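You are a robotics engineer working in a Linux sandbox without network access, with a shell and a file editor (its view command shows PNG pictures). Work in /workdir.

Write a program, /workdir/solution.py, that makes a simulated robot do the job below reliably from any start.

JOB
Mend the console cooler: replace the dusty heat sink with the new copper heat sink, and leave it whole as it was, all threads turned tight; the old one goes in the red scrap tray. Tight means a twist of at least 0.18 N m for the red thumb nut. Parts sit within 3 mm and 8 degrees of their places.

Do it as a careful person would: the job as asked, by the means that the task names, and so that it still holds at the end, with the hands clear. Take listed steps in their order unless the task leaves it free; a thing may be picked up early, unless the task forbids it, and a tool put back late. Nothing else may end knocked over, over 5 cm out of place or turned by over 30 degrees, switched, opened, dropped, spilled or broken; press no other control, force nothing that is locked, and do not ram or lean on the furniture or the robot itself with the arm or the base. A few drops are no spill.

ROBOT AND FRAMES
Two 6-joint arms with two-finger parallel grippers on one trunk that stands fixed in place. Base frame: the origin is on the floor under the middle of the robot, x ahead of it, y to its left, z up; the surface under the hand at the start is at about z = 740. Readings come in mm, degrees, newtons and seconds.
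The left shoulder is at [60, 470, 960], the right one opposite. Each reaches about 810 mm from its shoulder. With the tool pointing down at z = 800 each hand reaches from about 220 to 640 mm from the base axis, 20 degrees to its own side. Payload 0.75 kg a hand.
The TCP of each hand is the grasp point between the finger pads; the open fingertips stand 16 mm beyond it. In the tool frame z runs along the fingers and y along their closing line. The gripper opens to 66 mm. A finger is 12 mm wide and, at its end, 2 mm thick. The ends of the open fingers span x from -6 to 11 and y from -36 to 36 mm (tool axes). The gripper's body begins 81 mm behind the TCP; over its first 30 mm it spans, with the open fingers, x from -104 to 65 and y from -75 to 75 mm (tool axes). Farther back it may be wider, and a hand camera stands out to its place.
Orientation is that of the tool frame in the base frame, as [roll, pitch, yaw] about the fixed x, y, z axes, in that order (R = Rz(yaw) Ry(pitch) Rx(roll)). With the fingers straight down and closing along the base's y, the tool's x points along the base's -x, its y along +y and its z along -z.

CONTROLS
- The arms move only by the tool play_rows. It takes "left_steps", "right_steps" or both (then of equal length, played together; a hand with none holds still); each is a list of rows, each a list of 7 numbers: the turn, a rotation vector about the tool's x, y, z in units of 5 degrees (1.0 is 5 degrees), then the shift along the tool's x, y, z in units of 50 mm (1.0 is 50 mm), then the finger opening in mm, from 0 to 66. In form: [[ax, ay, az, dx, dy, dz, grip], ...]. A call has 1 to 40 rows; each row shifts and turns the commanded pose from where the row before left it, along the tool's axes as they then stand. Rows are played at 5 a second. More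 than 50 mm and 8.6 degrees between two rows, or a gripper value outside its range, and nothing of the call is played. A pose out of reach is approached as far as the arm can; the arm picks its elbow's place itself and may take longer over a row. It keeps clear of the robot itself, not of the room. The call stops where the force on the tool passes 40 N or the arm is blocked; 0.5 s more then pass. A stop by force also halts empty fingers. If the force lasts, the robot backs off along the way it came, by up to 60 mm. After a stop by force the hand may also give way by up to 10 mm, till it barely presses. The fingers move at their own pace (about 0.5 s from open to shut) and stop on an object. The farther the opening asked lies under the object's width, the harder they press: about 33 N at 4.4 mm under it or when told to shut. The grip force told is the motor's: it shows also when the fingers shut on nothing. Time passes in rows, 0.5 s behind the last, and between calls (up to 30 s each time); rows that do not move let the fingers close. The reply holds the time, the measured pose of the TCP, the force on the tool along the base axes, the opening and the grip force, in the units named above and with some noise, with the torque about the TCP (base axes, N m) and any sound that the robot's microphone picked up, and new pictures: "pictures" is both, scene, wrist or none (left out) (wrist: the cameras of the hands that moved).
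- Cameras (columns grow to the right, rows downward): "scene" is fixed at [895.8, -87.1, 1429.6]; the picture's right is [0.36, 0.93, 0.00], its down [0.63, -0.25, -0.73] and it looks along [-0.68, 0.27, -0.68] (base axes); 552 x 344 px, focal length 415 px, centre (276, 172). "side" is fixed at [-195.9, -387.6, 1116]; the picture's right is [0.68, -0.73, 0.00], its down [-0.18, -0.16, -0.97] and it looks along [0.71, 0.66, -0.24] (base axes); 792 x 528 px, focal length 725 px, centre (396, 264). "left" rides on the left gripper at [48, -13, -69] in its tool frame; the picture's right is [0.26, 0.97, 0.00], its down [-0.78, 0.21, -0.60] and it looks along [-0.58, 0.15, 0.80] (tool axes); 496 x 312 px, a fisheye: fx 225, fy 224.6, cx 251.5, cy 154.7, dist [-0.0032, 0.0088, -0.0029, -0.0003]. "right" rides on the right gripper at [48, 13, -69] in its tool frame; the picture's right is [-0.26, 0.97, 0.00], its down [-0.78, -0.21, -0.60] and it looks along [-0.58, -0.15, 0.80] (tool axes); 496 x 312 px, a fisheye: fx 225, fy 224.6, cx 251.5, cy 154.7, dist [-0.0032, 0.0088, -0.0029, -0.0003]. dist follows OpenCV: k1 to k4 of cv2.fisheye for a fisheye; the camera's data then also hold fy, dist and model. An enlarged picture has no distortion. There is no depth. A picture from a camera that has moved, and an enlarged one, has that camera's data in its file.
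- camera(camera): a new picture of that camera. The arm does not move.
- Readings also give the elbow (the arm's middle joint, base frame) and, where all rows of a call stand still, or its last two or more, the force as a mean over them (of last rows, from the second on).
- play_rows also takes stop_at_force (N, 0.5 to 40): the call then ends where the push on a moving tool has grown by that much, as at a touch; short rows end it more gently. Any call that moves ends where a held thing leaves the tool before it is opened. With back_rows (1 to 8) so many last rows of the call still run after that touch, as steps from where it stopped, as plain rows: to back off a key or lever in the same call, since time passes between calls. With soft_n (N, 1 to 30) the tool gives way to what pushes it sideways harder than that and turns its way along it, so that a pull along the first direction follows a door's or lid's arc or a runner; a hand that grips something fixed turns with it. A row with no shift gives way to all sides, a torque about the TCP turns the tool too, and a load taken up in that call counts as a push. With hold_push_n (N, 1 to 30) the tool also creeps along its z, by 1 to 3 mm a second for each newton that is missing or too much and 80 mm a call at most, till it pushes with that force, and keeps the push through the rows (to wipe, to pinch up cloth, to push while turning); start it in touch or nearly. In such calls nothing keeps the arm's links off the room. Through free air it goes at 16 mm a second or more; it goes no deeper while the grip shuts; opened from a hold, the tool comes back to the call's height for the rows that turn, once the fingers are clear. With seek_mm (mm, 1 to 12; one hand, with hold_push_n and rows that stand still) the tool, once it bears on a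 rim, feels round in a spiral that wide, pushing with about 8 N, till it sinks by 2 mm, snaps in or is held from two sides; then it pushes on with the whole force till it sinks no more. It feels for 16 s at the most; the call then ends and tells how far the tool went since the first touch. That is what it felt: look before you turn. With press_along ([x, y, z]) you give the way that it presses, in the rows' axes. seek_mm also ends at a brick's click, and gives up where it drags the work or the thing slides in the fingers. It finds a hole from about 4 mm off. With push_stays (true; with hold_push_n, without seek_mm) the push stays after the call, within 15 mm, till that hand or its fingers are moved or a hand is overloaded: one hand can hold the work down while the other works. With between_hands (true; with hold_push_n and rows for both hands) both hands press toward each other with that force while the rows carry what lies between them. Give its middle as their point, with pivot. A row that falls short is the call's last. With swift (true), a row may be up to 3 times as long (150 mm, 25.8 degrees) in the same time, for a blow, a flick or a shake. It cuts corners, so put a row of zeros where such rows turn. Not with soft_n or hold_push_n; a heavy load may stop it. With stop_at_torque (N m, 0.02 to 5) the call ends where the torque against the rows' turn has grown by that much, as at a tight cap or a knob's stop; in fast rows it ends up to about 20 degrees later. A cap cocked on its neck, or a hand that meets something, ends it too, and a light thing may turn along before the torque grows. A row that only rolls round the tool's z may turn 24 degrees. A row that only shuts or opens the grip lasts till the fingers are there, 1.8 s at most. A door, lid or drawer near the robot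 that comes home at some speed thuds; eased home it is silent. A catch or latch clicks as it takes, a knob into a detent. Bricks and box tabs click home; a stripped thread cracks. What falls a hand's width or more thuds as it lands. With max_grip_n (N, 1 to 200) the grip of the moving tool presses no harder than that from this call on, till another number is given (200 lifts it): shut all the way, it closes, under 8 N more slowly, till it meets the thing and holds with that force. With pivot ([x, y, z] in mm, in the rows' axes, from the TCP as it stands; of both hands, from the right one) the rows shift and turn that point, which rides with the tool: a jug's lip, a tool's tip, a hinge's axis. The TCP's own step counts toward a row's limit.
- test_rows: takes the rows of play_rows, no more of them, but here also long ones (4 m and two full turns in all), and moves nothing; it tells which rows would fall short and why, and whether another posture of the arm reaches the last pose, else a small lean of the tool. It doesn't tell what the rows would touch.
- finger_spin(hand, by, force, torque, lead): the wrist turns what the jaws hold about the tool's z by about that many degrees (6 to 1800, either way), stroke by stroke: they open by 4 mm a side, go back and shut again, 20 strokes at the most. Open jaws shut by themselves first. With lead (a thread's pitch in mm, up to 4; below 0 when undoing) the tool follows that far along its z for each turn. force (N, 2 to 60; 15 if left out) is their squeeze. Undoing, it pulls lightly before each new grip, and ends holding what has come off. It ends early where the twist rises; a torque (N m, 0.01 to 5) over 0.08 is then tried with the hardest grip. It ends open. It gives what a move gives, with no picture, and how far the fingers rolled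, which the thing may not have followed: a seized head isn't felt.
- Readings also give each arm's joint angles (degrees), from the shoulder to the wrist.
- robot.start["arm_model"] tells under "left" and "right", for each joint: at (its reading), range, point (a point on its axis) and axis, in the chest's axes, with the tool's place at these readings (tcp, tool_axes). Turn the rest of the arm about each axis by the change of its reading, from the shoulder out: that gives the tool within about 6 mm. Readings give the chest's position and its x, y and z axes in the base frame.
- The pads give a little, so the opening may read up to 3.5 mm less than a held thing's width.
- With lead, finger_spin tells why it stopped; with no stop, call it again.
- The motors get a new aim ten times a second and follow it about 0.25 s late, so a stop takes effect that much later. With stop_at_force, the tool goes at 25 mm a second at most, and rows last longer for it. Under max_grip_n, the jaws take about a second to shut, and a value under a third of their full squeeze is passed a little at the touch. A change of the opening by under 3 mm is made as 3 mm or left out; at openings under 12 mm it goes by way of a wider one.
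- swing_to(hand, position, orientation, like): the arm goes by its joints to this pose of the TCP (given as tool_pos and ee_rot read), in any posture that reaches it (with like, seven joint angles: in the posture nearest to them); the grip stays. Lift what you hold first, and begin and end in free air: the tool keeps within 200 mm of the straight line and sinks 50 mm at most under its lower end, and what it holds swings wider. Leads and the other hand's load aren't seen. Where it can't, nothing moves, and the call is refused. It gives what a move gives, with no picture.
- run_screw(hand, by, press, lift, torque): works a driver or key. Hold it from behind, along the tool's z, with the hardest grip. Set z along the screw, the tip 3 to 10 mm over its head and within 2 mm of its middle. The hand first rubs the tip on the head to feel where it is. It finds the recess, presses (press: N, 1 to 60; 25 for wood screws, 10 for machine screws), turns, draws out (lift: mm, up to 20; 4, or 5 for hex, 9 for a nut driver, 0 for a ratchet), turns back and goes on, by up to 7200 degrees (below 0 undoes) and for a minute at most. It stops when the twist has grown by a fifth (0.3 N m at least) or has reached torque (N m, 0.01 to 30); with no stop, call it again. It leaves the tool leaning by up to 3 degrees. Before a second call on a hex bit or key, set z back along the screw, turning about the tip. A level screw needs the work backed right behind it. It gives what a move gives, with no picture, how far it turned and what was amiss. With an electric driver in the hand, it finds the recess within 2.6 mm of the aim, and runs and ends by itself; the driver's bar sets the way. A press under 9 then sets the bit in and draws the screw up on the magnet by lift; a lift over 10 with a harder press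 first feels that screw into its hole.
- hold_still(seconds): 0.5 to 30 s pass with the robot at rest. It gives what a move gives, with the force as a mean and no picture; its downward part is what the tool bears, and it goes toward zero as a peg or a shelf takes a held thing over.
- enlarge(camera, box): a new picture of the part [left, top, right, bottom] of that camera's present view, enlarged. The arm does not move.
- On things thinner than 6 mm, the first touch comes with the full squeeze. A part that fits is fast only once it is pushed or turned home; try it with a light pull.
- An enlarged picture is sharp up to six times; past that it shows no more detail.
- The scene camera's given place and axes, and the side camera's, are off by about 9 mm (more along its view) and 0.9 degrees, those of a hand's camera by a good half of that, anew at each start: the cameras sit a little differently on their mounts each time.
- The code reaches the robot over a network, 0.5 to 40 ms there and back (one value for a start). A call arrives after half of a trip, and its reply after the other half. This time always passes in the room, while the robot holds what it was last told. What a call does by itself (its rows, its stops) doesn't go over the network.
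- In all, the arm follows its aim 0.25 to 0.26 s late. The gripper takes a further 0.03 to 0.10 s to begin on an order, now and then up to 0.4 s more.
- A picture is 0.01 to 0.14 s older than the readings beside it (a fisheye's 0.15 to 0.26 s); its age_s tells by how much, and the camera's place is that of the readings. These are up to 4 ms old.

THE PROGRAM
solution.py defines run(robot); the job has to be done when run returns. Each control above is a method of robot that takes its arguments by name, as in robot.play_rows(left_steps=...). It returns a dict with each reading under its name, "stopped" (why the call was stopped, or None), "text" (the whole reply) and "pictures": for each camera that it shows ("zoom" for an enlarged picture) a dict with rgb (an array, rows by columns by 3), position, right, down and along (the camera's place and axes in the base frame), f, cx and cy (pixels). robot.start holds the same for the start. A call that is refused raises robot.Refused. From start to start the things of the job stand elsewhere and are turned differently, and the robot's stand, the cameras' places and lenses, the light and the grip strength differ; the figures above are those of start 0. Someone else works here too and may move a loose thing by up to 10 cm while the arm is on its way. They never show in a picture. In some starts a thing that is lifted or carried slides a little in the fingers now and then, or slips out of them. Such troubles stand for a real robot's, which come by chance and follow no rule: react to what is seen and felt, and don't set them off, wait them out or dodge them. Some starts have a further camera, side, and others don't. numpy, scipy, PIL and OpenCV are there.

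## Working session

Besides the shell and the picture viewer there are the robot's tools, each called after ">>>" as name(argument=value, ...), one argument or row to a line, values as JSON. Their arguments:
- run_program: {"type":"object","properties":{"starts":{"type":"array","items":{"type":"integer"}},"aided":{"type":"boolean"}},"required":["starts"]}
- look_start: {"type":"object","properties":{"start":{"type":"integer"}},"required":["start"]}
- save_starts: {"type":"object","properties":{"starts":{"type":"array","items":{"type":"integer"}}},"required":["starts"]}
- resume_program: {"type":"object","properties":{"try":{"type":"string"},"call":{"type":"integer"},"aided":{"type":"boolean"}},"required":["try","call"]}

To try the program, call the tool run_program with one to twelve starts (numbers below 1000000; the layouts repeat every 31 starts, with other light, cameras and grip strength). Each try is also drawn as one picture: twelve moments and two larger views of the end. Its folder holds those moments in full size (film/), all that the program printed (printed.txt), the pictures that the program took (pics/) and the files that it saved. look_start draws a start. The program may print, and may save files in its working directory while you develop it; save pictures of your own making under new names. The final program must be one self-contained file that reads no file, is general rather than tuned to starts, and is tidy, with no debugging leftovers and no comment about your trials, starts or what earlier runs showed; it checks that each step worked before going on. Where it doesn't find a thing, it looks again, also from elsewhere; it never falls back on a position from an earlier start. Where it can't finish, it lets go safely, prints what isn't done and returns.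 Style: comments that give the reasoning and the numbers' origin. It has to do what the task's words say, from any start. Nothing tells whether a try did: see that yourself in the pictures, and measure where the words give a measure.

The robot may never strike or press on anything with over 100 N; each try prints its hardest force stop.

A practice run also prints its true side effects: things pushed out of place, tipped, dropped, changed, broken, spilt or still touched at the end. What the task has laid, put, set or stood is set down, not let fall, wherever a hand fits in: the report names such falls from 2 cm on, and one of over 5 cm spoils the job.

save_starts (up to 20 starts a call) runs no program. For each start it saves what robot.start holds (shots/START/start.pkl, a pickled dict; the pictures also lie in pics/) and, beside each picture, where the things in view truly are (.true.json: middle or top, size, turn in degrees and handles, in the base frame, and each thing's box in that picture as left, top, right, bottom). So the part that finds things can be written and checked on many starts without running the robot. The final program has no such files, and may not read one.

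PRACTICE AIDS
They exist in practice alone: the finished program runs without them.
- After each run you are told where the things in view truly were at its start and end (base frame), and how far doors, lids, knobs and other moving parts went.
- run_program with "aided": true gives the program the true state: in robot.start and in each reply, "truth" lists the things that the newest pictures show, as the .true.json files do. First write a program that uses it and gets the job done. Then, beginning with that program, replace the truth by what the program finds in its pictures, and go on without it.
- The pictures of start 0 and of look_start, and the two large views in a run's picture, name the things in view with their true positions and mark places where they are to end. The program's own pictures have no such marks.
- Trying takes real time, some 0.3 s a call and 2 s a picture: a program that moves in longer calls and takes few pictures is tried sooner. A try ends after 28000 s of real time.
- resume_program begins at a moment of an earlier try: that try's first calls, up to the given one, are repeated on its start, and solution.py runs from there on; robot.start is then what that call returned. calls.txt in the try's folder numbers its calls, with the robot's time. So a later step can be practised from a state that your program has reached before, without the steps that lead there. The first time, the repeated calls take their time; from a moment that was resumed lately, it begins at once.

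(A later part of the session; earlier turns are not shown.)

```bash
cd /workdir/dev; cat p0_head.py p1_pose.py p2_shape.py p3_models.py
```

```text
import itertools

import numpy as np
import cv2
from numpy.linalg import inv
from scipy import ndimage
from scipy.optimize import least_squares
from scipy.spatial import ConvexHull
from scipy.spatial.transform import Rotation


# ---------------------------------------------------------------------------
# Poses: 4 x 4 matrices, millimetres and degrees
# ---------------------------------------------------------------------------

def pose(xyz=(0, 0, 0), turn=(0, 0, 0)):
    """Pose from a position and a rotation vector."""
    T = np.eye(4)
    T[:3, :3] = Rotation.from_rotvec(np.array(turn, float), degrees=True).as_matrix()
    T[:3, 3] = xyz
    return T


def shift(x=0.0, y=0.0, z=0.0):
    return pose((x, y, z))


def rot_x(angle):
    return pose(turn=(angle, 0, 0))


def rot_y(angle):
    return pose(turn=(0, angle, 0))


def rot_z(angle):
    return pose(turn=(0, 0, angle))


def apply(T, points):
    return np.asarray(points, float) @ T[:3, :3].T + T[:3, 3]


def turn_of(T):
    return Rotation.from_matrix(T[:3, :3]).as_rotvec(degrees=True)


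def six(T):
    """Position and rotation vector in one row; pose(*np.split(row, 2)) undoes it."""
    return np.concatenate([T[:3, 3], turn_of(T)])


def yaw_of(T):
    return np.degrees(np.arctan2(T[1, 0] - T[0, 1], T[0, 0] + T[1, 1]))


def tilt_of(T):
    return np.degrees(np.arccos(np.clip(T[2, 2], -1, 1)))


def wrap(angle, period=360.0):
    return (angle + period / 2) % period - period / 2


def norm(v):
    return float(np.linalg.norm(v))


# ---------------------------------------------------------------------------
# Shapes: the edges that a camera can see, and the solids that hide them
# ---------------------------------------------------------------------------

class Shape:
    """A rigid thing: sample points on its edges, and its convex solids."""

    def __init__(self, spacing):
        self.spacing = spacing
        self.points = np.zeros((0, 3))
        self.tangents = np.zeros((0, 3))
        self.solids = []        # (outward normals, offsets) of convex bodies
        self.corners = np.zeros((0, 3))
        self.posts = []         # upright cylinders: their outline depends on the view

    def _add(self, points, tangents):
        self.points = np.vstack([self.points, points])
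        self.tangents = np.vstack([self.tangents, tangents])

    def line(self, a, b):
        a, b = np.array(a, float), np.array(b, float)
        count = max(1, round(norm(b - a) / self.spacing))
        along = (np.arange(count)[:, None] + 0.5) / count
        self._add(a + along * (b - a), np.tile((b - a) / norm(b - a), (count, 1)))

    def outline(self, corners, z):
        for a, b in zip(corners, np.roll(corners, -1, axis=0)):
            self.line((*a, z), (*b, z))

    def circle(self, x, y, z, radius):
        count = max(10, round(2 * np.pi * radius / self.spacing))
        a = (np.arange(count) + 0.5) * 2 * np.pi / count
        self._add(np.c_[x + radius * np.cos(a), y + radius * np.sin(a), np.full(count, z)],
                  np.c_[-np.sin(a), np.cos(a), np.zeros(count)])

    def prism(self, corners, low, high):
        """All edges of an upright prism."""
        self.outline(corners, low)
        self.outline(corners, high)
        for corner in corners:
            self.line((*corner, low), (*corner, high))

    def solid(self, corners):
        planes = np.unique(np.round(ConvexHull(corners).equations, 5), axis=0)
        self.solids.append((planes[:, :3], planes[:, 3]))
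        self.corners = np.vstack([self.corners, corners])

    def block(self, corners, low, high):
        self.solid([(*c, z) for c in corners for z in (low, high)])

    def box(self, corners, low, high):
        self.prism(corners, low, high)
        self.block(corners, low, high)

    def walls(self, outer, inner, high):
        for k in range(len(outer)):
            self.block([outer[k - 1], outer[k], inner[k], inner[k - 1]], 0, high)

    def post(self, x, y, radius, low, high):
        self.block(ngon(x, y, radius), low, high)
        self.posts.append((x, y, radius, low, high))

    def edges_from(self, eye):
        """Edge points and tangents, with the posts' outlines as seen from eye."""
        sides = Shape(self.spacing)
        for x, y, radius, low, high in self.posts:
            dx, dy = eye[0] - x, eye[1] - y
            if np.hypot(dx, dy) > 2 * radius:
                for sign in (1, -1):
                    a = np.arctan2(dy, dx) + sign * np.arccos(radius / np.hypot(dx, dy))
                    foot = (x + radius * np.cos(a), y + radius * np.sin(a))
                    sides.line((*foot, low), (*foot, high))
        return np.vstack([self.points, sides.points]), np.vstack([self.tangents, sides.tangents])

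    def hides(self, eye, points, grow):
        """Which of the points (own frame) lie behind the solids, these grown by grow."""
        hidden = np.zeros(len(points), bool)
        for normals, offsets in self.solids:
            at_point = points @ normals.T + offsets - grow
            at_eye = normals @ eye + offsets - grow
            with np.errstate(divide='ignore', invalid='ignore'):
                crossing = at_point / (at_point - at_eye)
            enter = np.where(at_point > 0, np.where(at_eye < 0, crossing, 2), 0).max(1)
            leave = np.where((at_point <= 0) & (at_eye > 0), crossing, 1).min(1)
            hidden |= enter < leave
        return hidden

    def distance(self, points):
        """About how far the nearest of the points (own frame) lies outside the solids."""
        return min((points @ normals.T + offsets).max(1).min() for normals, offsets in self.solids)


def rect(x, y, size_x, size_y):
    return np.array([(x + i * size_x / 2, y + j * size_y / 2)
                     for i, j in ((-1, -1), (1, -1), (1, 1), (-1, 1))])


def square(size):
    return rect(0, 0, size, size)


def ngon(x, y, radius, count=12):
    a = np.arange(count) * 2 * np.pi / count
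    return np.c_[x + radius * np.cos(a), y + radius * np.sin(a)]


# ---------------------------------------------------------------------------
# The things of the job
#
# Sizes were measured in the hand cameras' pictures. Each thing's origin lies under its
# middle, at the level of its foot. The console's lies under the cooler, with x along the
# line of the two studs and y towards the four ports.
# ---------------------------------------------------------------------------

TABLE = 740.0               # height of the table's top; the job board lies on it
BOARD = TABLE + 12.0
STUD_X, STUD_TOP = 48.0, 98.0
THREAD = 5.9                # how far a nut rises till it is free; it then rests on the stud's tip
FIN_PITCH = 4.79


def console_shape():
    s = Shape(3.0)
    s.outline(rect(0, -5, 200, 150), 15)            # circuit board
    s.block(rect(0, -5, 216, 166), 0, 14.8)
    s.outline(rect(0, -5, 216, 166.2), 21.4)        # the shell's rim
    s.outline(rect(0, -5, 207.6, 157.8), 21.4)
    s.walls(rect(0, -5, 216, 166), rect(0, -5, 208, 158), 21.2)
    for x in (-30, -10, 10, 30):                    # memory chips
        s.outline(rect(x, -57, 14.3, 10.3), 15.8)
    for x in (-74.85, -47.9, 47.9, 74.85):          # ports
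        s.outline(rect(x, 61, 17.6, 16.2), 24.5)
        s.block(rect(x, 61, 17.6, 16.2), 15, 24.5)
    for x, ys in ((-85.9, (25, -30, -45)), (85.9, (30, 15, -45))):      # capacitors
        for y in ys:
            s.circle(x, y, 24.5, 3.65)
            s.block(ngon(x, y, 3.65), 15, 24.5)
    s.outline(square(61.1), 24.1)                   # the socket's frame and the processor in it
    s.walls(square(61.1), square(56), 24)
    s.outline(square(39.4), 16.7)
    s.outline(square(29.6), 18.1)
    for x in (-STUD_X, STUD_X):
        s.post(x, 0, 2.95, 20, STUD_TOP - 1.5)
        s.circle(x, 0, STUD_TOP, 2.0)
    return s


def sink_shape():
    s = Shape(1.5)
    s.block(square(54), 0, 32)
    s.outline(square(54), 0)
    for corner in square(54):
        s.line((*corner, 0), (*corner, 32))
    for k in range(12):
        s.outline(rect((k - 5.5) * FIN_PITCH, 0, 1.36, 54), 32)
    return s


def collar_shape():
    s = Shape(1.5)
    s.box(square(54), 0, 12)
    s.circle(0, 0, 12, 22.2)
    for side in (1, -1):
        s.box(rect(side * 42.25, 0, 30.5, 19.7), 2.1, 12)
        s.circle(side * STUD_X, 0, 12, 3.7)
        s.post(side * 20.1, side * 20.1, 1.95, 12, 17.5)        # pins that hold the fan
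    return s


def fan_shape():
    s = Shape(1.5)
    s.prism(square(50), 0, 15)
    s.block(square(50), 0, 14.2)
    for x, y in square(40.2):
        s.circle(x, y, 15, 2.5)
    s.circle(0, 0, 15, 23.8)
    s.circle(0, 0, 14.5, 8.55)                      # the sticker on the hub
    return s


def bar_shape():
    s = Shape(1.5)
    s.box(rect(0, 0, 117, 15.5), 0, 9)
    for x in (-STUD_X, STUD_X):
        s.circle(x, 0, 9, 3.8)
    return s


def nut_shape():
    """Its ridges stand only 0.3 mm off the mean circle, so it is taken as round."""
    s = Shape(0.7)
    for z, radius in ((15, 12.8), (4.5, 13.6), (15, 3.55)):
        s.circle(0, 0, z, radius)
    s.block(ngon(0, 0, 12.7, 24), 5, 15)
    return s


def tray_shape():
    s = Shape(3.0)
    for k in range(4):                              # the corners are round, so they are left out
        for half, z in ((49.7, 26.5), (49.0, 0)):
            s.line(*apply(rot_z(90 * k), [(half, -40, z), (half, 40, z)]))
    s.block(square(97), 0, 4)
    s.walls(square(97), square(94), 26.3)
    return s


def board_shape():
    s = Shape(8.0)
    s.outline(rect(0, 0, 620, 240), 12)
    s.block(rect(0, 0, 620, 240), 0, 11.8)
    return s


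def fingers_shape(opening):
    """The two fingers in the tool's frame, with the outline that the hand's camera sees."""
    s = Shape(1.0)
    for side in (1, -1):
        def at(x, outward, z):
            return x, side * (opening / 2 + outward), z

        s.line(at(-2.1, 0, 16), at(-19.8, 4.9, -34))
        s.line(at(-2.1, 0, 16), at(7.8, 0, 16))
        s.line(at(7.8, 2.0, 16), at(13.8, 15.0, -14))
        s.solid([at(-2.1, 0, 16), at(7.8, 0, 16), at(7.8, 2.0, 16), at(-2.1, 2.0, 16),
                 at(-19.8, 4.9, -34), at(17.8, 4.9, -34), at(17.8, 23.7, -34), at(-10, 23.7, -34)])
    return s


def hand_shape(opening, lens):
    """All of the hand that could touch something: fingers, body (as given) and camera."""
    s = fingers_shape(opening)
    s.block(rect(-19.5, 0, 169, 150), -200, -81)
    s.block(rect(lens[0], lens[1], 44, 44), -81, lens[2] + 6)
    return s


def stand_shape():
    """The robot's own stand: a slab that may overhang the table, and the arms' feet on it."""
    s = Shape(10.0)
    s.box(rect(0, 0, 384, 1200), 770, 833)
    for y in (-470, 470):
        s.box(ngon(60, y, 80), 833, 905)
    return s


def leaflet_shape():
    """The leaflet on its prop, leaning back from the middle of its foot."""
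    s = Shape(10.0)
    s.solid([(x, y, z) for x in (-215, 215) for y, z in ((0, 0), (195, 0), (175, 265))])
    for x in (-215, 215):
        s.line((x, 0, 0), (x, 175, 265))
    return s


class Thing:
    """Something on the table, and what is known of its place.

    size:   of its bounding box; the fingers close along its y.
    colour: of its top, as log(red / green), log(blue / green) and log(brightness).
    period: the turn about z after which it looks the same.
    seat:   its place in the console.
    marks:  the points of it that have to meet their mates: holes, or corners.
    entry:  how far over the seat these first meet.
    """

    def __init__(self, name, shape, size, colour, period, seat=None, marks=(), entry=0.0):
        self.name, self.shape, self.size, self.colour = name, shape, np.array(size, float), colour
        self.period, self.seat, self.entry = period, seat, entry
        self.least = 0.35 if period == 1 else 0.5   # share of its edges that a fit has to find
        self.marks = np.array([(*mark, 0.0) for mark in marks])
        self.T = None           # its pose, once it is found
        self.seated = False     # it sits in the console and moves with it
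        self.spot = None        # the place kept free to lay it down
        self.askew = False      # it may lie at any height, and not flat

    def corners(self):
        return np.array([(*c, z) for c in rect(0, 0, *self.size[:2]) for z in (0, self.size[2])])


def make_things():
    red, holes = (1.1, -0.15, 3.9), [(-STUD_X, 0), (STUD_X, 0)]
    sinks = [Thing(name, sink_shape(), (54, 54, 32), colour, 180, shift(z=19), square(54), 5)
             for name, colour in (('dusty heat sink', (0.2, -0.18, 3.7)),
                                  ('copper heat sink', (0.48, -0.33, 4.2)))]
    nuts = [Thing(name, nut_shape(), (27, 27, 15), red, 1, shift(x, 0, 87), [(0, 0)], 11)
            for name, x in (('first thumb nut', -STUD_X), ('second thumb nut', STUD_X))]
    return [
        Thing('job board', board_shape(), (620, 240, 12), (0.09, -0.03, 4.9), 180),
        Thing('console', console_shape(), (216, 176, 21.4), (-0.45, 0.28, 4.2), 360),
        Thing('scrap tray', tray_shape(), (100, 100, 26.5), red, 90),
        *sinks,
        Thing('air collar', collar_shape(), (115, 54, 12), (-0.38, 0.42, 4.4), 180,
              shift(z=51), holes, 45),
        Thing('fan', fan_shape(), (50, 50, 15), (0.04, -0.07, 3.2), 90,
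              shift(z=63), [(20, 20), (-20, -20)], 8),
        Thing('clamp bar', bar_shape(), (117, 16, 9), (0.04, -0.04, 4.8), 180,
              shift(z=78), holes, 20),
        *nuts]
```

```bash
cd /workdir/dev; cat p4_fit.py p4b_find.py p5_kin.py
```

```text
# ---------------------------------------------------------------------------
# Pictures, and fitting a shape's edges to them
# ---------------------------------------------------------------------------

class View:
    """One picture with its lens. Camera axes: x right, y down, z along the view."""

    def __init__(self, picture):
        self.rgb = np.asarray(picture['rgb'])[..., :3]
        self.f, self.centre = picture['f'], np.array([picture['cx'], picture['cy']]) - 0.5
        self.dist = picture.get('dist')
        self.told = np.eye(4)
        self.told[:3, :3] = Rotation.from_matrix(
            np.c_[picture['right'], picture['down'], picture['along']]).as_matrix()
        self.told[:3, 3] = picture['position']
        self.smooth = cv2.GaussianBlur(self.rgb.astype(np.float32), (0, 0), 0.6)

    def project(self, points):
        if self.dist is None:
            return self.centre + self.f * points[..., :2] / np.maximum(points[..., 2:], 1e-3)
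        side = np.maximum(np.hypot(points[..., 0], points[..., 1]), 1e-9)
        angle = np.arctan2(side, points[..., 2])
        radius = angle * (1 + sum(k * angle ** (2 * i + 2) for i, k in enumerate(self.dist)))
        return self.centre + self.f * points[..., :2] * (radius / side)[..., None]

    def rays(self, pixels):
        flat = (np.asarray(pixels, float) - self.centre) / self.f
        if self.dist is None:
            return np.concatenate([flat, np.ones_like(flat[..., :1])], -1)
        radius = np.maximum(np.linalg.norm(flat, axis=-1, keepdims=True), 1e-9)
        angle = radius / (1 + sum(k * radius ** (2 * i + 2) for i, k in enumerate(self.dist)))
        return np.concatenate([flat / radius * np.sin(angle), np.cos(angle)], -1)

    def shows(self, points, margin=4):
        pixels = self.project(points)
        size = np.array(self.rgb.shape[1::-1])
        return (points[..., 2] > 5) & ((pixels > margin) & (pixels < size - 1 - margin)).all(-1)


def sample(image, pixels):
    pixels = pixels.astype(np.float32)
    return cv2.remap(image, pixels[..., 0], pixels[..., 1], cv2.INTER_LINEAR,
                     borderMode=cv2.BORDER_REPLICATE)


def seen_edges(view, shape, T, others):
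    """The shape's edge points and tangents that the view shows, in camera axes."""
    eye = inv(T)[:3, 3]
    points, tangents = shape.edges_from(eye)
    keep = view.shows(apply(T, points)) & ~shape.hides(eye, points, -0.15)
    points = apply(T, points)
    for other, place, grow in others:
        back = inv(place)
        keep &= ~other.hides(back[:3, 3], apply(back, points), grow)
    return points[keep], tangents[keep] @ T[:3, :3].T, keep


class Crossings:
    """The picture's edges along the normals of a shape's projected edge points."""

    STEP = 0.5      # pixels between samples of a normal

    def __init__(self, view, points, tangents, frame, reach):
        pixels = view.project(points)
        along = view.project(points + 0.05 * tangents) - pixels
        along /= np.maximum(np.linalg.norm(along, axis=1, keepdims=True), 1e-9)
        normal = along[:, ::-1] * (1, -1)
        # Pixels that each point moves along its normal per mm or degree of the frame.
        moves = [np.tile(axis, (len(points), 1)) for axis in frame[:3, :3].T]
        moves += [np.cross(np.radians(axis), points - frame[:3, 3]) for axis in frame[:3, :3].T]
        self.slope = np.stack([((view.project(points + 0.02 * m) - pixels) * normal).sum(1) / 0.02
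                               for m in moves], 1)
        self.offsets = np.arange(-reach, reach + 0.1, self.STEP)
        lines = pixels[:, None] + self.offsets[None, :, None] * normal[:, None]
        profile = sum(sample(view.smooth, lines + t * along[:, None]) for t in range(-2, 3)) / 5
        change = np.linalg.norm(ndimage.gaussian_filter1d(profile, 1.3, axis=1, order=1), axis=2)
        change /= self.STEP
        left, mid, right = change[:, :-2], change[:, 1:-1], change[:, 2:]
        peak = (mid > left) & (mid >= right)
        fine = 0.5 * (left - right) / np.minimum(left - 2 * mid + right, -1e-9)
        self.where = self.offsets[1:-1] + self.STEP * np.clip(fine, -0.5, 0.5)
        # Contrast is taken relative to the brightness, so that dark parts count as well. Grain
        # gives about 0.01 a pixel, a clear edge 0.1 and more.
        contrast = mid / (profile[:, 1:-1].mean(2) + 40)
        self.strength = np.where(peak, contrast ** 2 / (contrast ** 2 + 0.04 ** 2), 0)

    def scores(self, steps, width):
        """How well the edges agree after each of the steps, blurred by width pixels."""
        table = self.strength.copy()
        for k in range(1, int(2.5 * width / self.STEP) + 1):
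            faded = self.strength * np.exp(-0.5 * (k * self.STEP / width) ** 2)
            table[:, k:] = np.maximum(table[:, k:], faded[:, :-k])
            table[:, :-k] = np.maximum(table[:, :-k], faded[:, k:])
        table[:, 0] = table[:, -1] = 0
        column = np.rint((steps @ self.slope.T - self.offsets[1]) / self.STEP).astype(int)
        return table[np.arange(len(table)), np.clip(column, 0, table.shape[1] - 1)].sum(1)

    def nearest(self, step, width):
        """For each point its best edge near where the step takes it, and that edge's weight."""
        miss = self.where - (self.slope @ step)[:, None]
        weight = self.strength * np.exp(-0.5 * (miss / width) ** 2)
        rows, best = np.arange(len(miss)), weight.argmax(1)
        return self.where[rows, best], weight[rows, best]


class Fit:
    """A fitted pose, and the share of its seen edge points that were found."""

    def __init__(self, T, share=0.0, count=0):
        self.T, self.share, self.count = T, share, count


def fit_shape(view, shape, guess, frame, sigma, others=()):
    """Pose of the shape in camera axes.

    The guess is taken to be off by sigma: three shifts along, and three turns about, the
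    axes of frame. Others lists (shape, pose, grow) of what may stand in front. A random
    search on ever sharper edges finds the right neighbourhood, weighted least squares
    does the rest.
    """
    sigma = np.asarray(sigma, float)
    random = np.random.default_rng(0)
    total = np.zeros(6)

    def placed(step):
        return frame @ pose(step[:3], step[3:]) @ inv(frame) @ guess

    def look(reach):
        points, tangents, _ = seen_edges(view, shape, placed(total), others)
        if len(points) < 12:
            return None
        return Crossings(view, points, tangents, frame @ shift(*total[:3]), reach)

    def settle(edges, step, widths):
        for width in widths:
            where, weight = edges.nearest(step, width)
            # Neighbouring points err together, so each counts as if off by 1.5 pixels.
            weighted = edges.slope.T * weight / 1.5 ** 2
            hessian = weighted @ edges.slope + np.diag(sigma ** -2)
            step = np.linalg.solve(hessian, weighted @ where - total / sigma ** 2)
        return step, weight

    edges = look(2)
    if edges is None:
        return Fit(guess)
    blur = float(np.median(np.linalg.norm(edges.slope * sigma, axis=1)))
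    for share in (1.0, 0.4):
        edges = look(np.clip(3.5 * blur * share, 6, 70))
        if edges is None:
            return Fit(guess)
        scatter, steps = sigma * share, np.zeros((1, 6))
        width = max(0.35 * blur * share, 1.0)
        while True:
            steps = np.vstack([steps, steps[random.integers(len(steps), size=1500)]
                               + scatter * random.normal(size=(1500, 6))])
            score = edges.scores(steps, width) - (((total + steps) / sigma) ** 2).sum(1)
            steps = steps[np.argsort(-score)[:40]]
            if width <= 1.0:
                break
            width, scatter = max(0.65 * width, 1.0), 0.55 * scatter
        steps = np.array([settle(edges, s, (2.5, 1.8, 1.3, 1.0))[0] for s in steps[::4]])
        total = total + steps[np.argmax(
            edges.scores(steps, 0.9) - (((total + steps) / sigma) ** 2).sum(1))]
    for _ in range(2):
        edges = look(5)
        if edges is None:
            return Fit(guess)
        step, weight = settle(edges, np.zeros(6), (1.2, 1.0, 0.9, 0.9))
        total = total + step
    return Fit(placed(total), float(weight.mean()), len(weight))


# ---------------------------------------------------------------------------
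# Looking for a thing anywhere: the picture is laid flat and matched with the thing's top
# ---------------------------------------------------------------------------

class TopView:
    """A picture laid out on the plane z = 0 of a frame: rows along y, columns along x."""

    def __init__(self, view, frame, xs, ys, others=()):
        self.frame, self.xs, self.ys, self.mm = frame, xs, ys, xs[1] - xs[0]
        x, y = np.meshgrid(xs, ys)
        points = apply(inv(view.pose) @ frame, np.stack([x, y, 0 * x], -1))
        pixels = view.project(points)
        # The picture is smoothed to the grid's fineness, so that fine patterns don't alias.
        fine = view.f * self.mm / max(abs((inv(frame) @ view.pose)[2, 3]), 50)
        self.rgb = sample(cv2.GaussianBlur(view.smooth, (0, 0), max(0.3 * fine, 0.3)), pixels)
        self.seen = view.shows(points)
        for shape, place, grow in others:
            self.seen[self.seen] = ~shape.hides(inv(place)[:3, 3],
                                                apply(inv(place), points[self.seen]), grow)
        dy, dx = [ndimage.gaussian_filter(self.rgb, (1, 1, 0), order=order) /
                  (self.rgb.mean(2, keepdims=True) + 40) for order in ((1, 0, 0), (0, 1, 0))]
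        # An edge's direction is kept as a doubled angle, since its sense does not matter.
        field = ((dx + 1j * dy) ** 2).sum(2)
        self.edges = field / (np.abs(field) + 0.04 ** 2) * self.seen
        logs = np.log(cv2.GaussianBlur(self.rgb, (0, 0), 1.5) + 10)
        self.colour = np.stack([logs[..., 0] - logs[..., 1], logs[..., 2] - logs[..., 1],
                                logs.mean(2)], -1)

    def likeness(self, colour, spread=(0.17, 0.17, 0.8)):
        """From 0 to 1. Light and colour cast move a colour by about the spread."""
        return np.exp(-0.5 * (((self.colour - colour) / spread) ** 2).sum(2)) * self.seen

    def matches(self, thing, count=3):
        """The likeliest poses of the thing, if its top lies in this plane, best first."""
        top = np.abs(thing.shape.points[:, 2] - thing.size[2]) < 3.5
        points, tangents = thing.shape.points[top], thing.shape.tangents[top]
        inside = np.mgrid[-0.45:0.45:12j, -0.45:0.45:12j, 1:1:1j].reshape(3, -1).T * thing.size
        half = int(norm(thing.size[:2]) / 2 / self.mm) + 3
        edges = ndimage.gaussian_filter(self.edges, 0.8).astype(np.complex64)
        maps = (edges.real.copy(), edges.imag.copy(), self.likeness(thing.colour).astype(np.float32))

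        def gathered(image, where, weights):
            kernel = np.zeros((2 * half + 1,) * 2, np.float32)
            cells = np.rint(where[:, :2] / self.mm).astype(int) + half
            np.add.at(kernel, (cells[:, 1], cells[:, 0]), weights / len(where))
            return cv2.filter2D(image, -1, kernel, borderType=cv2.BORDER_CONSTANT)

        # Each step turns the thing's far end by about two cells.
        yaws = np.arange(0, min(thing.period, 180), min(np.degrees(2.0 / half), 6))
        best, best_yaw = np.zeros(self.seen.shape), np.zeros(self.seen.shape)
        for yaw in yaws:
            turned, along = apply(rot_z(yaw), points), apply(rot_z(yaw), tangents)
            across = -(along[:, 0] + 1j * along[:, 1]) ** 2
            agree = gathered(maps[0], turned, across.real) + gathered(maps[1], turned, across.imag)
            score = (agree + 0.2) * (gathered(maps[2], apply(rot_z(yaw), inside), 1.0) + 0.03)
            best_yaw[score > best] = yaw
            best = np.maximum(best, score)
        poses = []
        for _ in range(count):
            row, column = np.unravel_index(best.argmax(), best.shape)
            poses.append((best[row, column], self.frame @ pose(
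                (self.xs[column], self.ys[row], -thing.size[2]), (0, 0, best_yaw[row, column]))))
            cv2.circle(best, (int(column), int(row)), int(0.7 * min(thing.size[:2]) / self.mm) + 3, 0, -1)
        return poses


# ---------------------------------------------------------------------------
# The arms' geometry (lengths and ranges as robot.start["arm_model"] gives them)
# ---------------------------------------------------------------------------

SHOULDER = {'left': np.array([60.0, 470.0, 960.0]), 'right': np.array([60.0, -470.0, 960.0])}
UPPER_ARM, ELBOW_OFFSET, FOREARM, HAND = 300.0, 59.55, 300.0, 199.7


def forward(side, q):
    """Tool pose for azimuth, shoulder, elbow, forearm roll, wrist pitch and tool roll."""
    T = shift(*SHOULDER[side]) @ rot_z(q[0]) @ rot_y(q[1]) @ shift(ELBOW_OFFSET, 0, UPPER_ARM)
    T = T @ rot_y(q[2] - 90) @ shift(FOREARM) @ rot_x(q[3]) @ rot_y(q[4]) @ rot_x(q[5])
    return T @ shift(HAND) @ rot_y(90)


def wrist_of(side, T):
    return T[:3, 3] - HAND * T[:3, 2] - SHOULDER[side]


def joints(side, T):
    """The joint angles, elbow up, that give the tool pose T."""
    wrist = wrist_of(side, T)
    upper, span = np.hypot(ELBOW_OFFSET, UPPER_ARM), norm(wrist)

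    def angle(a, b, opposite):
        return np.degrees(np.arccos(np.clip((a * a + b * b - opposite ** 2) / (2 * a * b), -1, 1)))

    crank = np.degrees(np.arctan2(ELBOW_OFFSET, UPPER_ARM))
    azimuth = np.degrees(np.arctan2(wrist[1], wrist[0]))
    shoulder = np.degrees(np.arccos(wrist[2] / span)) - angle(span, upper, FOREARM) - crank
    elbow = 180 - angle(upper, FOREARM, span) + crank
    rest = inv(rot_z(azimuth) @ rot_y(shoulder + elbow - 90)) @ T @ rot_y(-90)
    return np.array([azimuth, shoulder, elbow,
                     *Rotation.from_matrix(rest[:3, :3]).as_euler('XYX', degrees=True)])


def jacobian(side, q):
    """Shift (mm) and turn (degrees) of the TCP, in base axes, per degree of each joint."""
    here, columns = forward(side, q), []
    for step in 0.01 * np.eye(6):
        there = forward(side, q + step)
        columns.append(np.r_[there[:3, 3] - here[:3, 3], turn_of(there @ inv(here))] / 0.01)
    return np.array(columns).T


def between(A, B, share):
    """The pose that share of the way from A to B."""
    T = A @ pose(turn=share * turn_of(inv(A) @ B))
    T[:3, 3] = A[:3, 3] + share * (B[:3, 3] - A[:3, 3])
    return T
```

```bash
cd /workdir/dev; cat p6_arm.py p8_plan.py
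```

```text
# ---------------------------------------------------------------------------
# One arm: moving it exactly in spite of friction and of wrong joint zeros
# ---------------------------------------------------------------------------

# Friction lets each joint trail its aim. Reading minus aim, in degrees, while the joint turns
# up (first row) and down (second row), as measured; each arm refines its own copy as it goes.
LAG = np.array([[-0.1, -0.25, -0.5, 0.0, -0.2, -0.1],
                [0.2, 1.25, 0.2, 0.3, 0.3, 0.3]])
OPEN = 66.0
# The joints' ranges. Wrist pitch is kept over 12 degrees: near 0 the two rolls line up and race.
LOWEST = np.array([-170, -100, 5, -150, 12, -169])
HIGHEST = np.array([170, 69.5, 170, 150, 123, 169])
REACH = 595.0               # of the wrist from the shoulder; the robot stops at 597


class Trouble(Exception):
    """A step that did not work."""


class Lost(Trouble):
    """A thing is not where it should be."""

    def __init__(self, thing):
        super().__init__(f'the {thing.name} is not where it was')
        self.thing = thing


class Arm:
    def __init__(self, robot, side):
        self.robot, self.side = robot, side
        self.zeros = np.zeros(6)            # true joint angles minus read ones
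        self.lag = LAG.copy()
        self.grip = OPEN
        self.calibrated = False
        self.take(robot.start)
        self.aim = self.read.copy()         # the commanded pose, from which the next row starts
        self.lens = View(robot.start['pictures'][side])
        self.mount = inv(self.read) @ self.lens.told

    def take(self, reply):
        self.reply = reply
        self.read = shift(*reply[self.side + '_tool_pos'])
        self.read[:3, :3] = Rotation.from_euler(
            'xyz', reply[self.side + '_ee_rot'], degrees=True).as_matrix()
        self.read_q = joints(self.side, self.read)
        self.opening = reply[self.side + '_opening']

    @property
    def tool(self):
        return forward(self.side, self.read_q + self.zeros)

    @property
    def camera(self):
        return self.tool @ self.mount

    @property
    def push(self):
        """The upward force on the tool. Friction alone gives about 3 N while it sinks."""
        return self.reply[self.side + '_force'][2]

    @property
    def twist(self):
        """The torque against a rising roll, friction included.

        The last joint gives way by a degree for 0.14 N m. That and the torque reading are each
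        off by about 0.04 N m, so their mean is taken.
        """
        return (0.14 * (joints(self.side, self.aim)[5] - self.read_q[5])
                - self.read[:3, 2] @ self.reply[self.side + '_wrist_torque']) / 2

    def reaches(self, T, spare=0.0):
        """Whether the pose can be taken, with spare mm of reach and degrees of roll left."""
        if norm(wrist_of(self.side, T)) > REACH + 5:
            return False
        q = joints(self.side, T) - self.zeros
        return (norm(wrist_of(self.side, forward(self.side, q))) < REACH - spare
                and (q > LOWEST).all() and (q < HIGHEST).all() and abs(q[5]) < HIGHEST[5] - spare)

    def rolled(self, T, roll):
        """The pose turned about its z, so that the last joint reads roll."""
        return T @ rot_z(roll + self.zeros[5] - joints(self.side, T)[5])

    def within_reach(self, T):
        """The pose, drawn level towards the shoulder if it lies too far out."""
        x, y, z = wrist_of(self.side, T)
        excess = max(0.0, 1 - np.sqrt(REACH ** 2 - z * z) / np.hypot(x, y))
        return shift(-excess * x, -excess * y) @ T

    def play(self, aims, **options):
        """Plays rows through the aims: poses, or numbers that set the grip. True if all ran."""
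        rows = []
        for aim in aims:
            if np.isscalar(aim):
                self.grip = float(aim)
                rows.append([0.0] * 6 + [self.grip])
                continue
            start, whole = self.aim, six(inv(self.aim) @ aim)
            pure_roll = norm(whole[:5]) < 1e-6
            count = int(max(norm(whole[:3]) / 49, norm(whole[3:]) / (23.9 if pure_roll else 8.5))) + 1
            for k in range(count):
                stage = between(start, aim, (k + 1) / count)
                step, self.aim = six(inv(self.aim) @ stage), stage
                rows.append([*(step[3:] / 5).tolist(), *(step[:3] / 50).tolist(), self.grip])
        for k in range(0, len(rows), 40):
            self.take(self.robot.play_rows(**{self.side + '_steps': rows[k:k + 40]}, **options))
            if self.reply['stopped']:       # the robot then takes its reading as the aim
                self.aim = self.read.copy()
                return False
        return True

    def move(self, *poses, step=30.0, free=True, **options):
        """Moves the true tool along straight lines through the poses, step mm a row.

        Each joint's aim leads by its lag, so that the tool itself keeps to the line. A move
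        through free air tells what the lags are.
        """
        here, q = self.tool, self.read_q
        lag = q - joints(self.side, self.aim)
        aims, run = [], np.zeros(6)
        for T in map(self.within_reach, poses):
            # The tool's roll goes by its joint, which cannot pass its stop.
            q0, q1 = joints(self.side, here), joints(self.side, T)
            count = int(max(norm(T[:3, 3] - here[:3, 3]) / step,
                            np.abs(q1 - q0).max() / min(7.0, step))) + 1
            for share in np.arange(1, count + 1) / count:
                stage = between(here @ rot_z(-q0[5]), T @ rot_z(-q1[5]), share)
                wanted = joints(self.side, self.within_reach(stage))
                wanted[5] = q0[5] + share * (q1[5] - q0[5])
                change = wanted - self.zeros - q
                q = q + change
                run = np.where(run * change > 0, run + change, change)
                lag = np.where(np.abs(run) < 0.03, lag, np.where(run > 0, *self.lag))
                aims.append(forward(self.side, q - lag))
            here = T
        done = self.play(aims, **options)
        miss = np.where(np.abs(run) < 0.03, 0, self.read_q - q)
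        if done and np.abs(miss).max() > 3:     # more than any lag: the robot has cut the aim short
            self.aim = self.read.copy()
            return False
        if done and free:
            self.lag += miss * np.where([run > 0, run < 0], 0.55, 0.25)
            self.lag = np.clip(self.lag, LAG - 1, LAG + 1)
        return done

    def rolls(self, start, end, step=23.8):
        """Aims that turn the last joint alone from one reading to the other."""
        base = self.aim @ rot_z(-joints(self.side, self.aim)[5])
        return [base @ rot_z(angle)
                for angle in np.linspace(start, end, int(abs(end - start) / step) + 2)[1:]]

    def slack(self):
        """The aim that leaves each joint in the middle of its friction, pressing on nothing."""
        return forward(self.side, self.read_q - self.lag.mean(0))

    def picture(self, box=None):
        """A picture of the hand's camera, enlarged to the box. Its pose is the calibrated one."""
        # A picture is up to 0.26 s older than the readings, so the arm has to be at rest.
        self.take(self.robot.hold_still(seconds=0.5))
        if box is None:
            view = View(self.robot.camera(camera=self.side)['pictures'][self.side])
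        else:
            view = View(self.robot.enlarge(camera=self.side, box=list(box))['pictures']['zoom'])
        view.pose = self.camera
        return view


# ---------------------------------------------------------------------------
# Planning: which arm, which grasp, and where a part is laid down
# ---------------------------------------------------------------------------

def grasp_of(thing, turn, lean):
    """The tool's pose in the thing's frame. It leans about the closing line, so the pads lie flat.

    The fingertips go down to 3 mm over a flat part's foot, and 10 mm down a heat sink, where the
    camera still clears the studs. A nut is held on the tool's axis, so that rolling spins it true;
    all else in the middle of the pads.
    """
    tips = max(3.0, thing.size[2] - 10 if thing.size[2] > 20 else 0) + 5 * abs(np.sin(np.radians(lean)))
    return (rot_z(turn) @ shift(z=tips) @ rot_y(180 + lean)
            @ shift(-0.5 if thing.period == 1 else -2.8, 0, -16))


def opening_for(thing):
    return min(thing.size[1] + 14, OPEN)


class Planner(Workplace):
    def clearance(self, arm, T, thing):
        """The room round the open hand at that pose, the thing it is after left aside."""
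        hand = hand_shape(opening_for(thing), arm.mount[:3, 3])
        room = apply(T, hand.corners)[:, 2].min() - TABLE
        for shape, place in self.fixtures + [(other.shape, other.T) for other in self.things
                                             if other is not thing and other.T is not None]:
            points = np.vstack([shape.edges_from((1000, 0, 0))[0][::2], shape.corners])
            room = min(room, hand.distance(apply(inv(T) @ place, points)),
                       shape.distance(apply(inv(place) @ T, hand.corners)))
        return room

    def can_hold(self, arm, thing, place, grasp, room=2.0, spare=4.0):
        """Whether the arm can hold the thing at that place, and lift it clear of it."""
        T = place @ grasp
        lift = 15 + (thing.entry if self.in_console(place) else 0)
        return (arm.reaches(T, spare) and arm.reaches(raised(T, lift), spare)
                and self.clearance(arm, T, thing) >= room)

    def grasps(self, thing, places, room):
        """(arm, grasp, place) that suit any of the places: upright ones and the working arm first."""
        turns = range(0, 360, 30 if thing in self.nuts else 180)
        choices = sorted(((abs(lean) + (0 if arm is self.arm else 6 if arm.calibrated else 14),
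                           k, turn, lean) for k, arm in enumerate(self.arms) for turn in turns
                          for lean in range(-45, 46, 3)))
        for _, group in itertools.groupby(choices, key=lambda choice: choice[0]):
            options = [(self.arms[k], grasp_of(thing, turn, lean), place)
                       for _, k, turn, lean in group for place in places]
            options = [o for o in options if o[0].reaches(o[2] @ o[1])]
            options.sort(key=lambda o: abs(joints(o[0].side, o[2] @ o[1])[5]))
            yield from (o for o in options if self.can_hold(o[0], thing, o[2], o[1], room))

    def seats(self, thing):
        """Its poses in the console. The new sink may go either way round, a nut any way."""
        turns = range(0, 360, 30) if thing in self.nuts else (0, 180) if thing is self.copper else (0,)
        return [self.console.T @ thing.seat @ rot_z(turn) for turn in turns]

    def tray_places(self):
        """Poses on the tray's floor: in the middle, or drawn 14 mm towards a side or corner."""
        return [self.tray.T @ pose((x, y, 4), (0, 0, turn)) for x, y, step in
                [(0, 0, 15)] + [(x, y, 90) for x in (-14, 14) for y in (-14, 14)]
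                for turn in range(0, 360, step)]

    def free_spots(self, thing):
        """Poses on bare ground with room for the thing and the fingers, the handiest first."""
        free, to_board = self.bare.astype(np.uint8), inv(self.board.T)
        for other in self.things[1:]:
            for place in (other.T, other.spot):
                if other is not thing and place is not None:
                    size = other.size[:2] + (6, 6 if other in (self.console, self.tray) else 24)
                    corners = apply(to_board @ place, [(*c, 0) for c in rect(0, 0, *size)])[:, :2]
                    cv2.fillConvexPoly(free, np.int32((corners - (self.xs[0], self.ys[0])) / 2), 0)
        near = (self.console.T if thing.spot is None else thing.spot)[:2, 3]
        spots = []
        for turn in range(0, 180, 15):
            fits = []
            for margin in ((8, 24), (28, 44)):      # just enough, and with room to spare
                cells = apply(rot_z(turn), [(*c, 0) for c in rect(0, 0, *(thing.size[:2] + margin) / 2)])
                kernel = cv2.fillConvexPoly(np.zeros((91, 91), np.uint8), np.int32(cells[:, :2] + 45.5), 1)
                fits.append(cv2.erode(free, kernel, borderType=cv2.BORDER_CONSTANT, borderValue=0))
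            for row, column in 4 * np.argwhere(fits[0][::4, ::4]):
                point = apply(self.board.T, (self.xs[column], self.ys[row], 0))
                cost = norm(point[:2] - near) + (0 if fits[1][row, column] else 200)
                spots.append((cost, turn, *point[:2], self.level_at(point)))
        for _, turn, *point in sorted(spots):
            for half in (0, 180):
                yield pose(point, (0, 0, yaw_of(self.board.T) + turn + half))

    def parking(self, arm, thing, grasp, room):
        """Free spots where the arm can lay the thing down, with no roll near its stops."""
        for spot in self.free_spots(thing):
            if (arm.reaches(spot @ grasp, 25) and abs(joints(arm.side, spot @ grasp)[5]) < 150
                    and self.can_hold(arm, thing, spot, grasp, room)):
                yield spot

    def plan(self, thing, goals):
        """(arm, grasp, place, whether that is a goal) for the next move of the thing.

        With no goals, the place is a free spot. If no one grasp suits both where the thing lies
        and a goal, it is a free spot from which another grasp does.
        """
        for room in (2.0, -2.0):
            holds = []
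            for arm, grasp, _ in ([(self.arm, inv(self.in_hand), None)] if self.held
                                  else self.grasps(thing, [thing.T], room)):
                holds.append((arm, grasp))
                if goals is None:
                    for spot in self.parking(arm, thing, grasp, room):
                        return arm, grasp, spot, True
                    continue
                for goal in sorted(goals, key=lambda goal: abs(joints(arm.side, goal @ grasp)[5])
                                   + 5 * norm(goal[:3, 3] - goals[0][:3, 3])):
                    if self.can_hold(arm, thing, goal, grasp, room):
                        return arm, grasp, goal, True
            onward = list(itertools.islice(self.grasps(thing, goals or [], room), 4))
            for arm, grasp in holds[:2] if onward else []:
                for spot in self.parking(arm, thing, grasp, room):
                    if any(self.can_hold(other, thing, spot, regrasp, room + 4, 12)
                           for other, regrasp, _ in onward):
                        return arm, grasp, spot, False
        raise Trouble(f'there is no way to move the {thing.name}')
```

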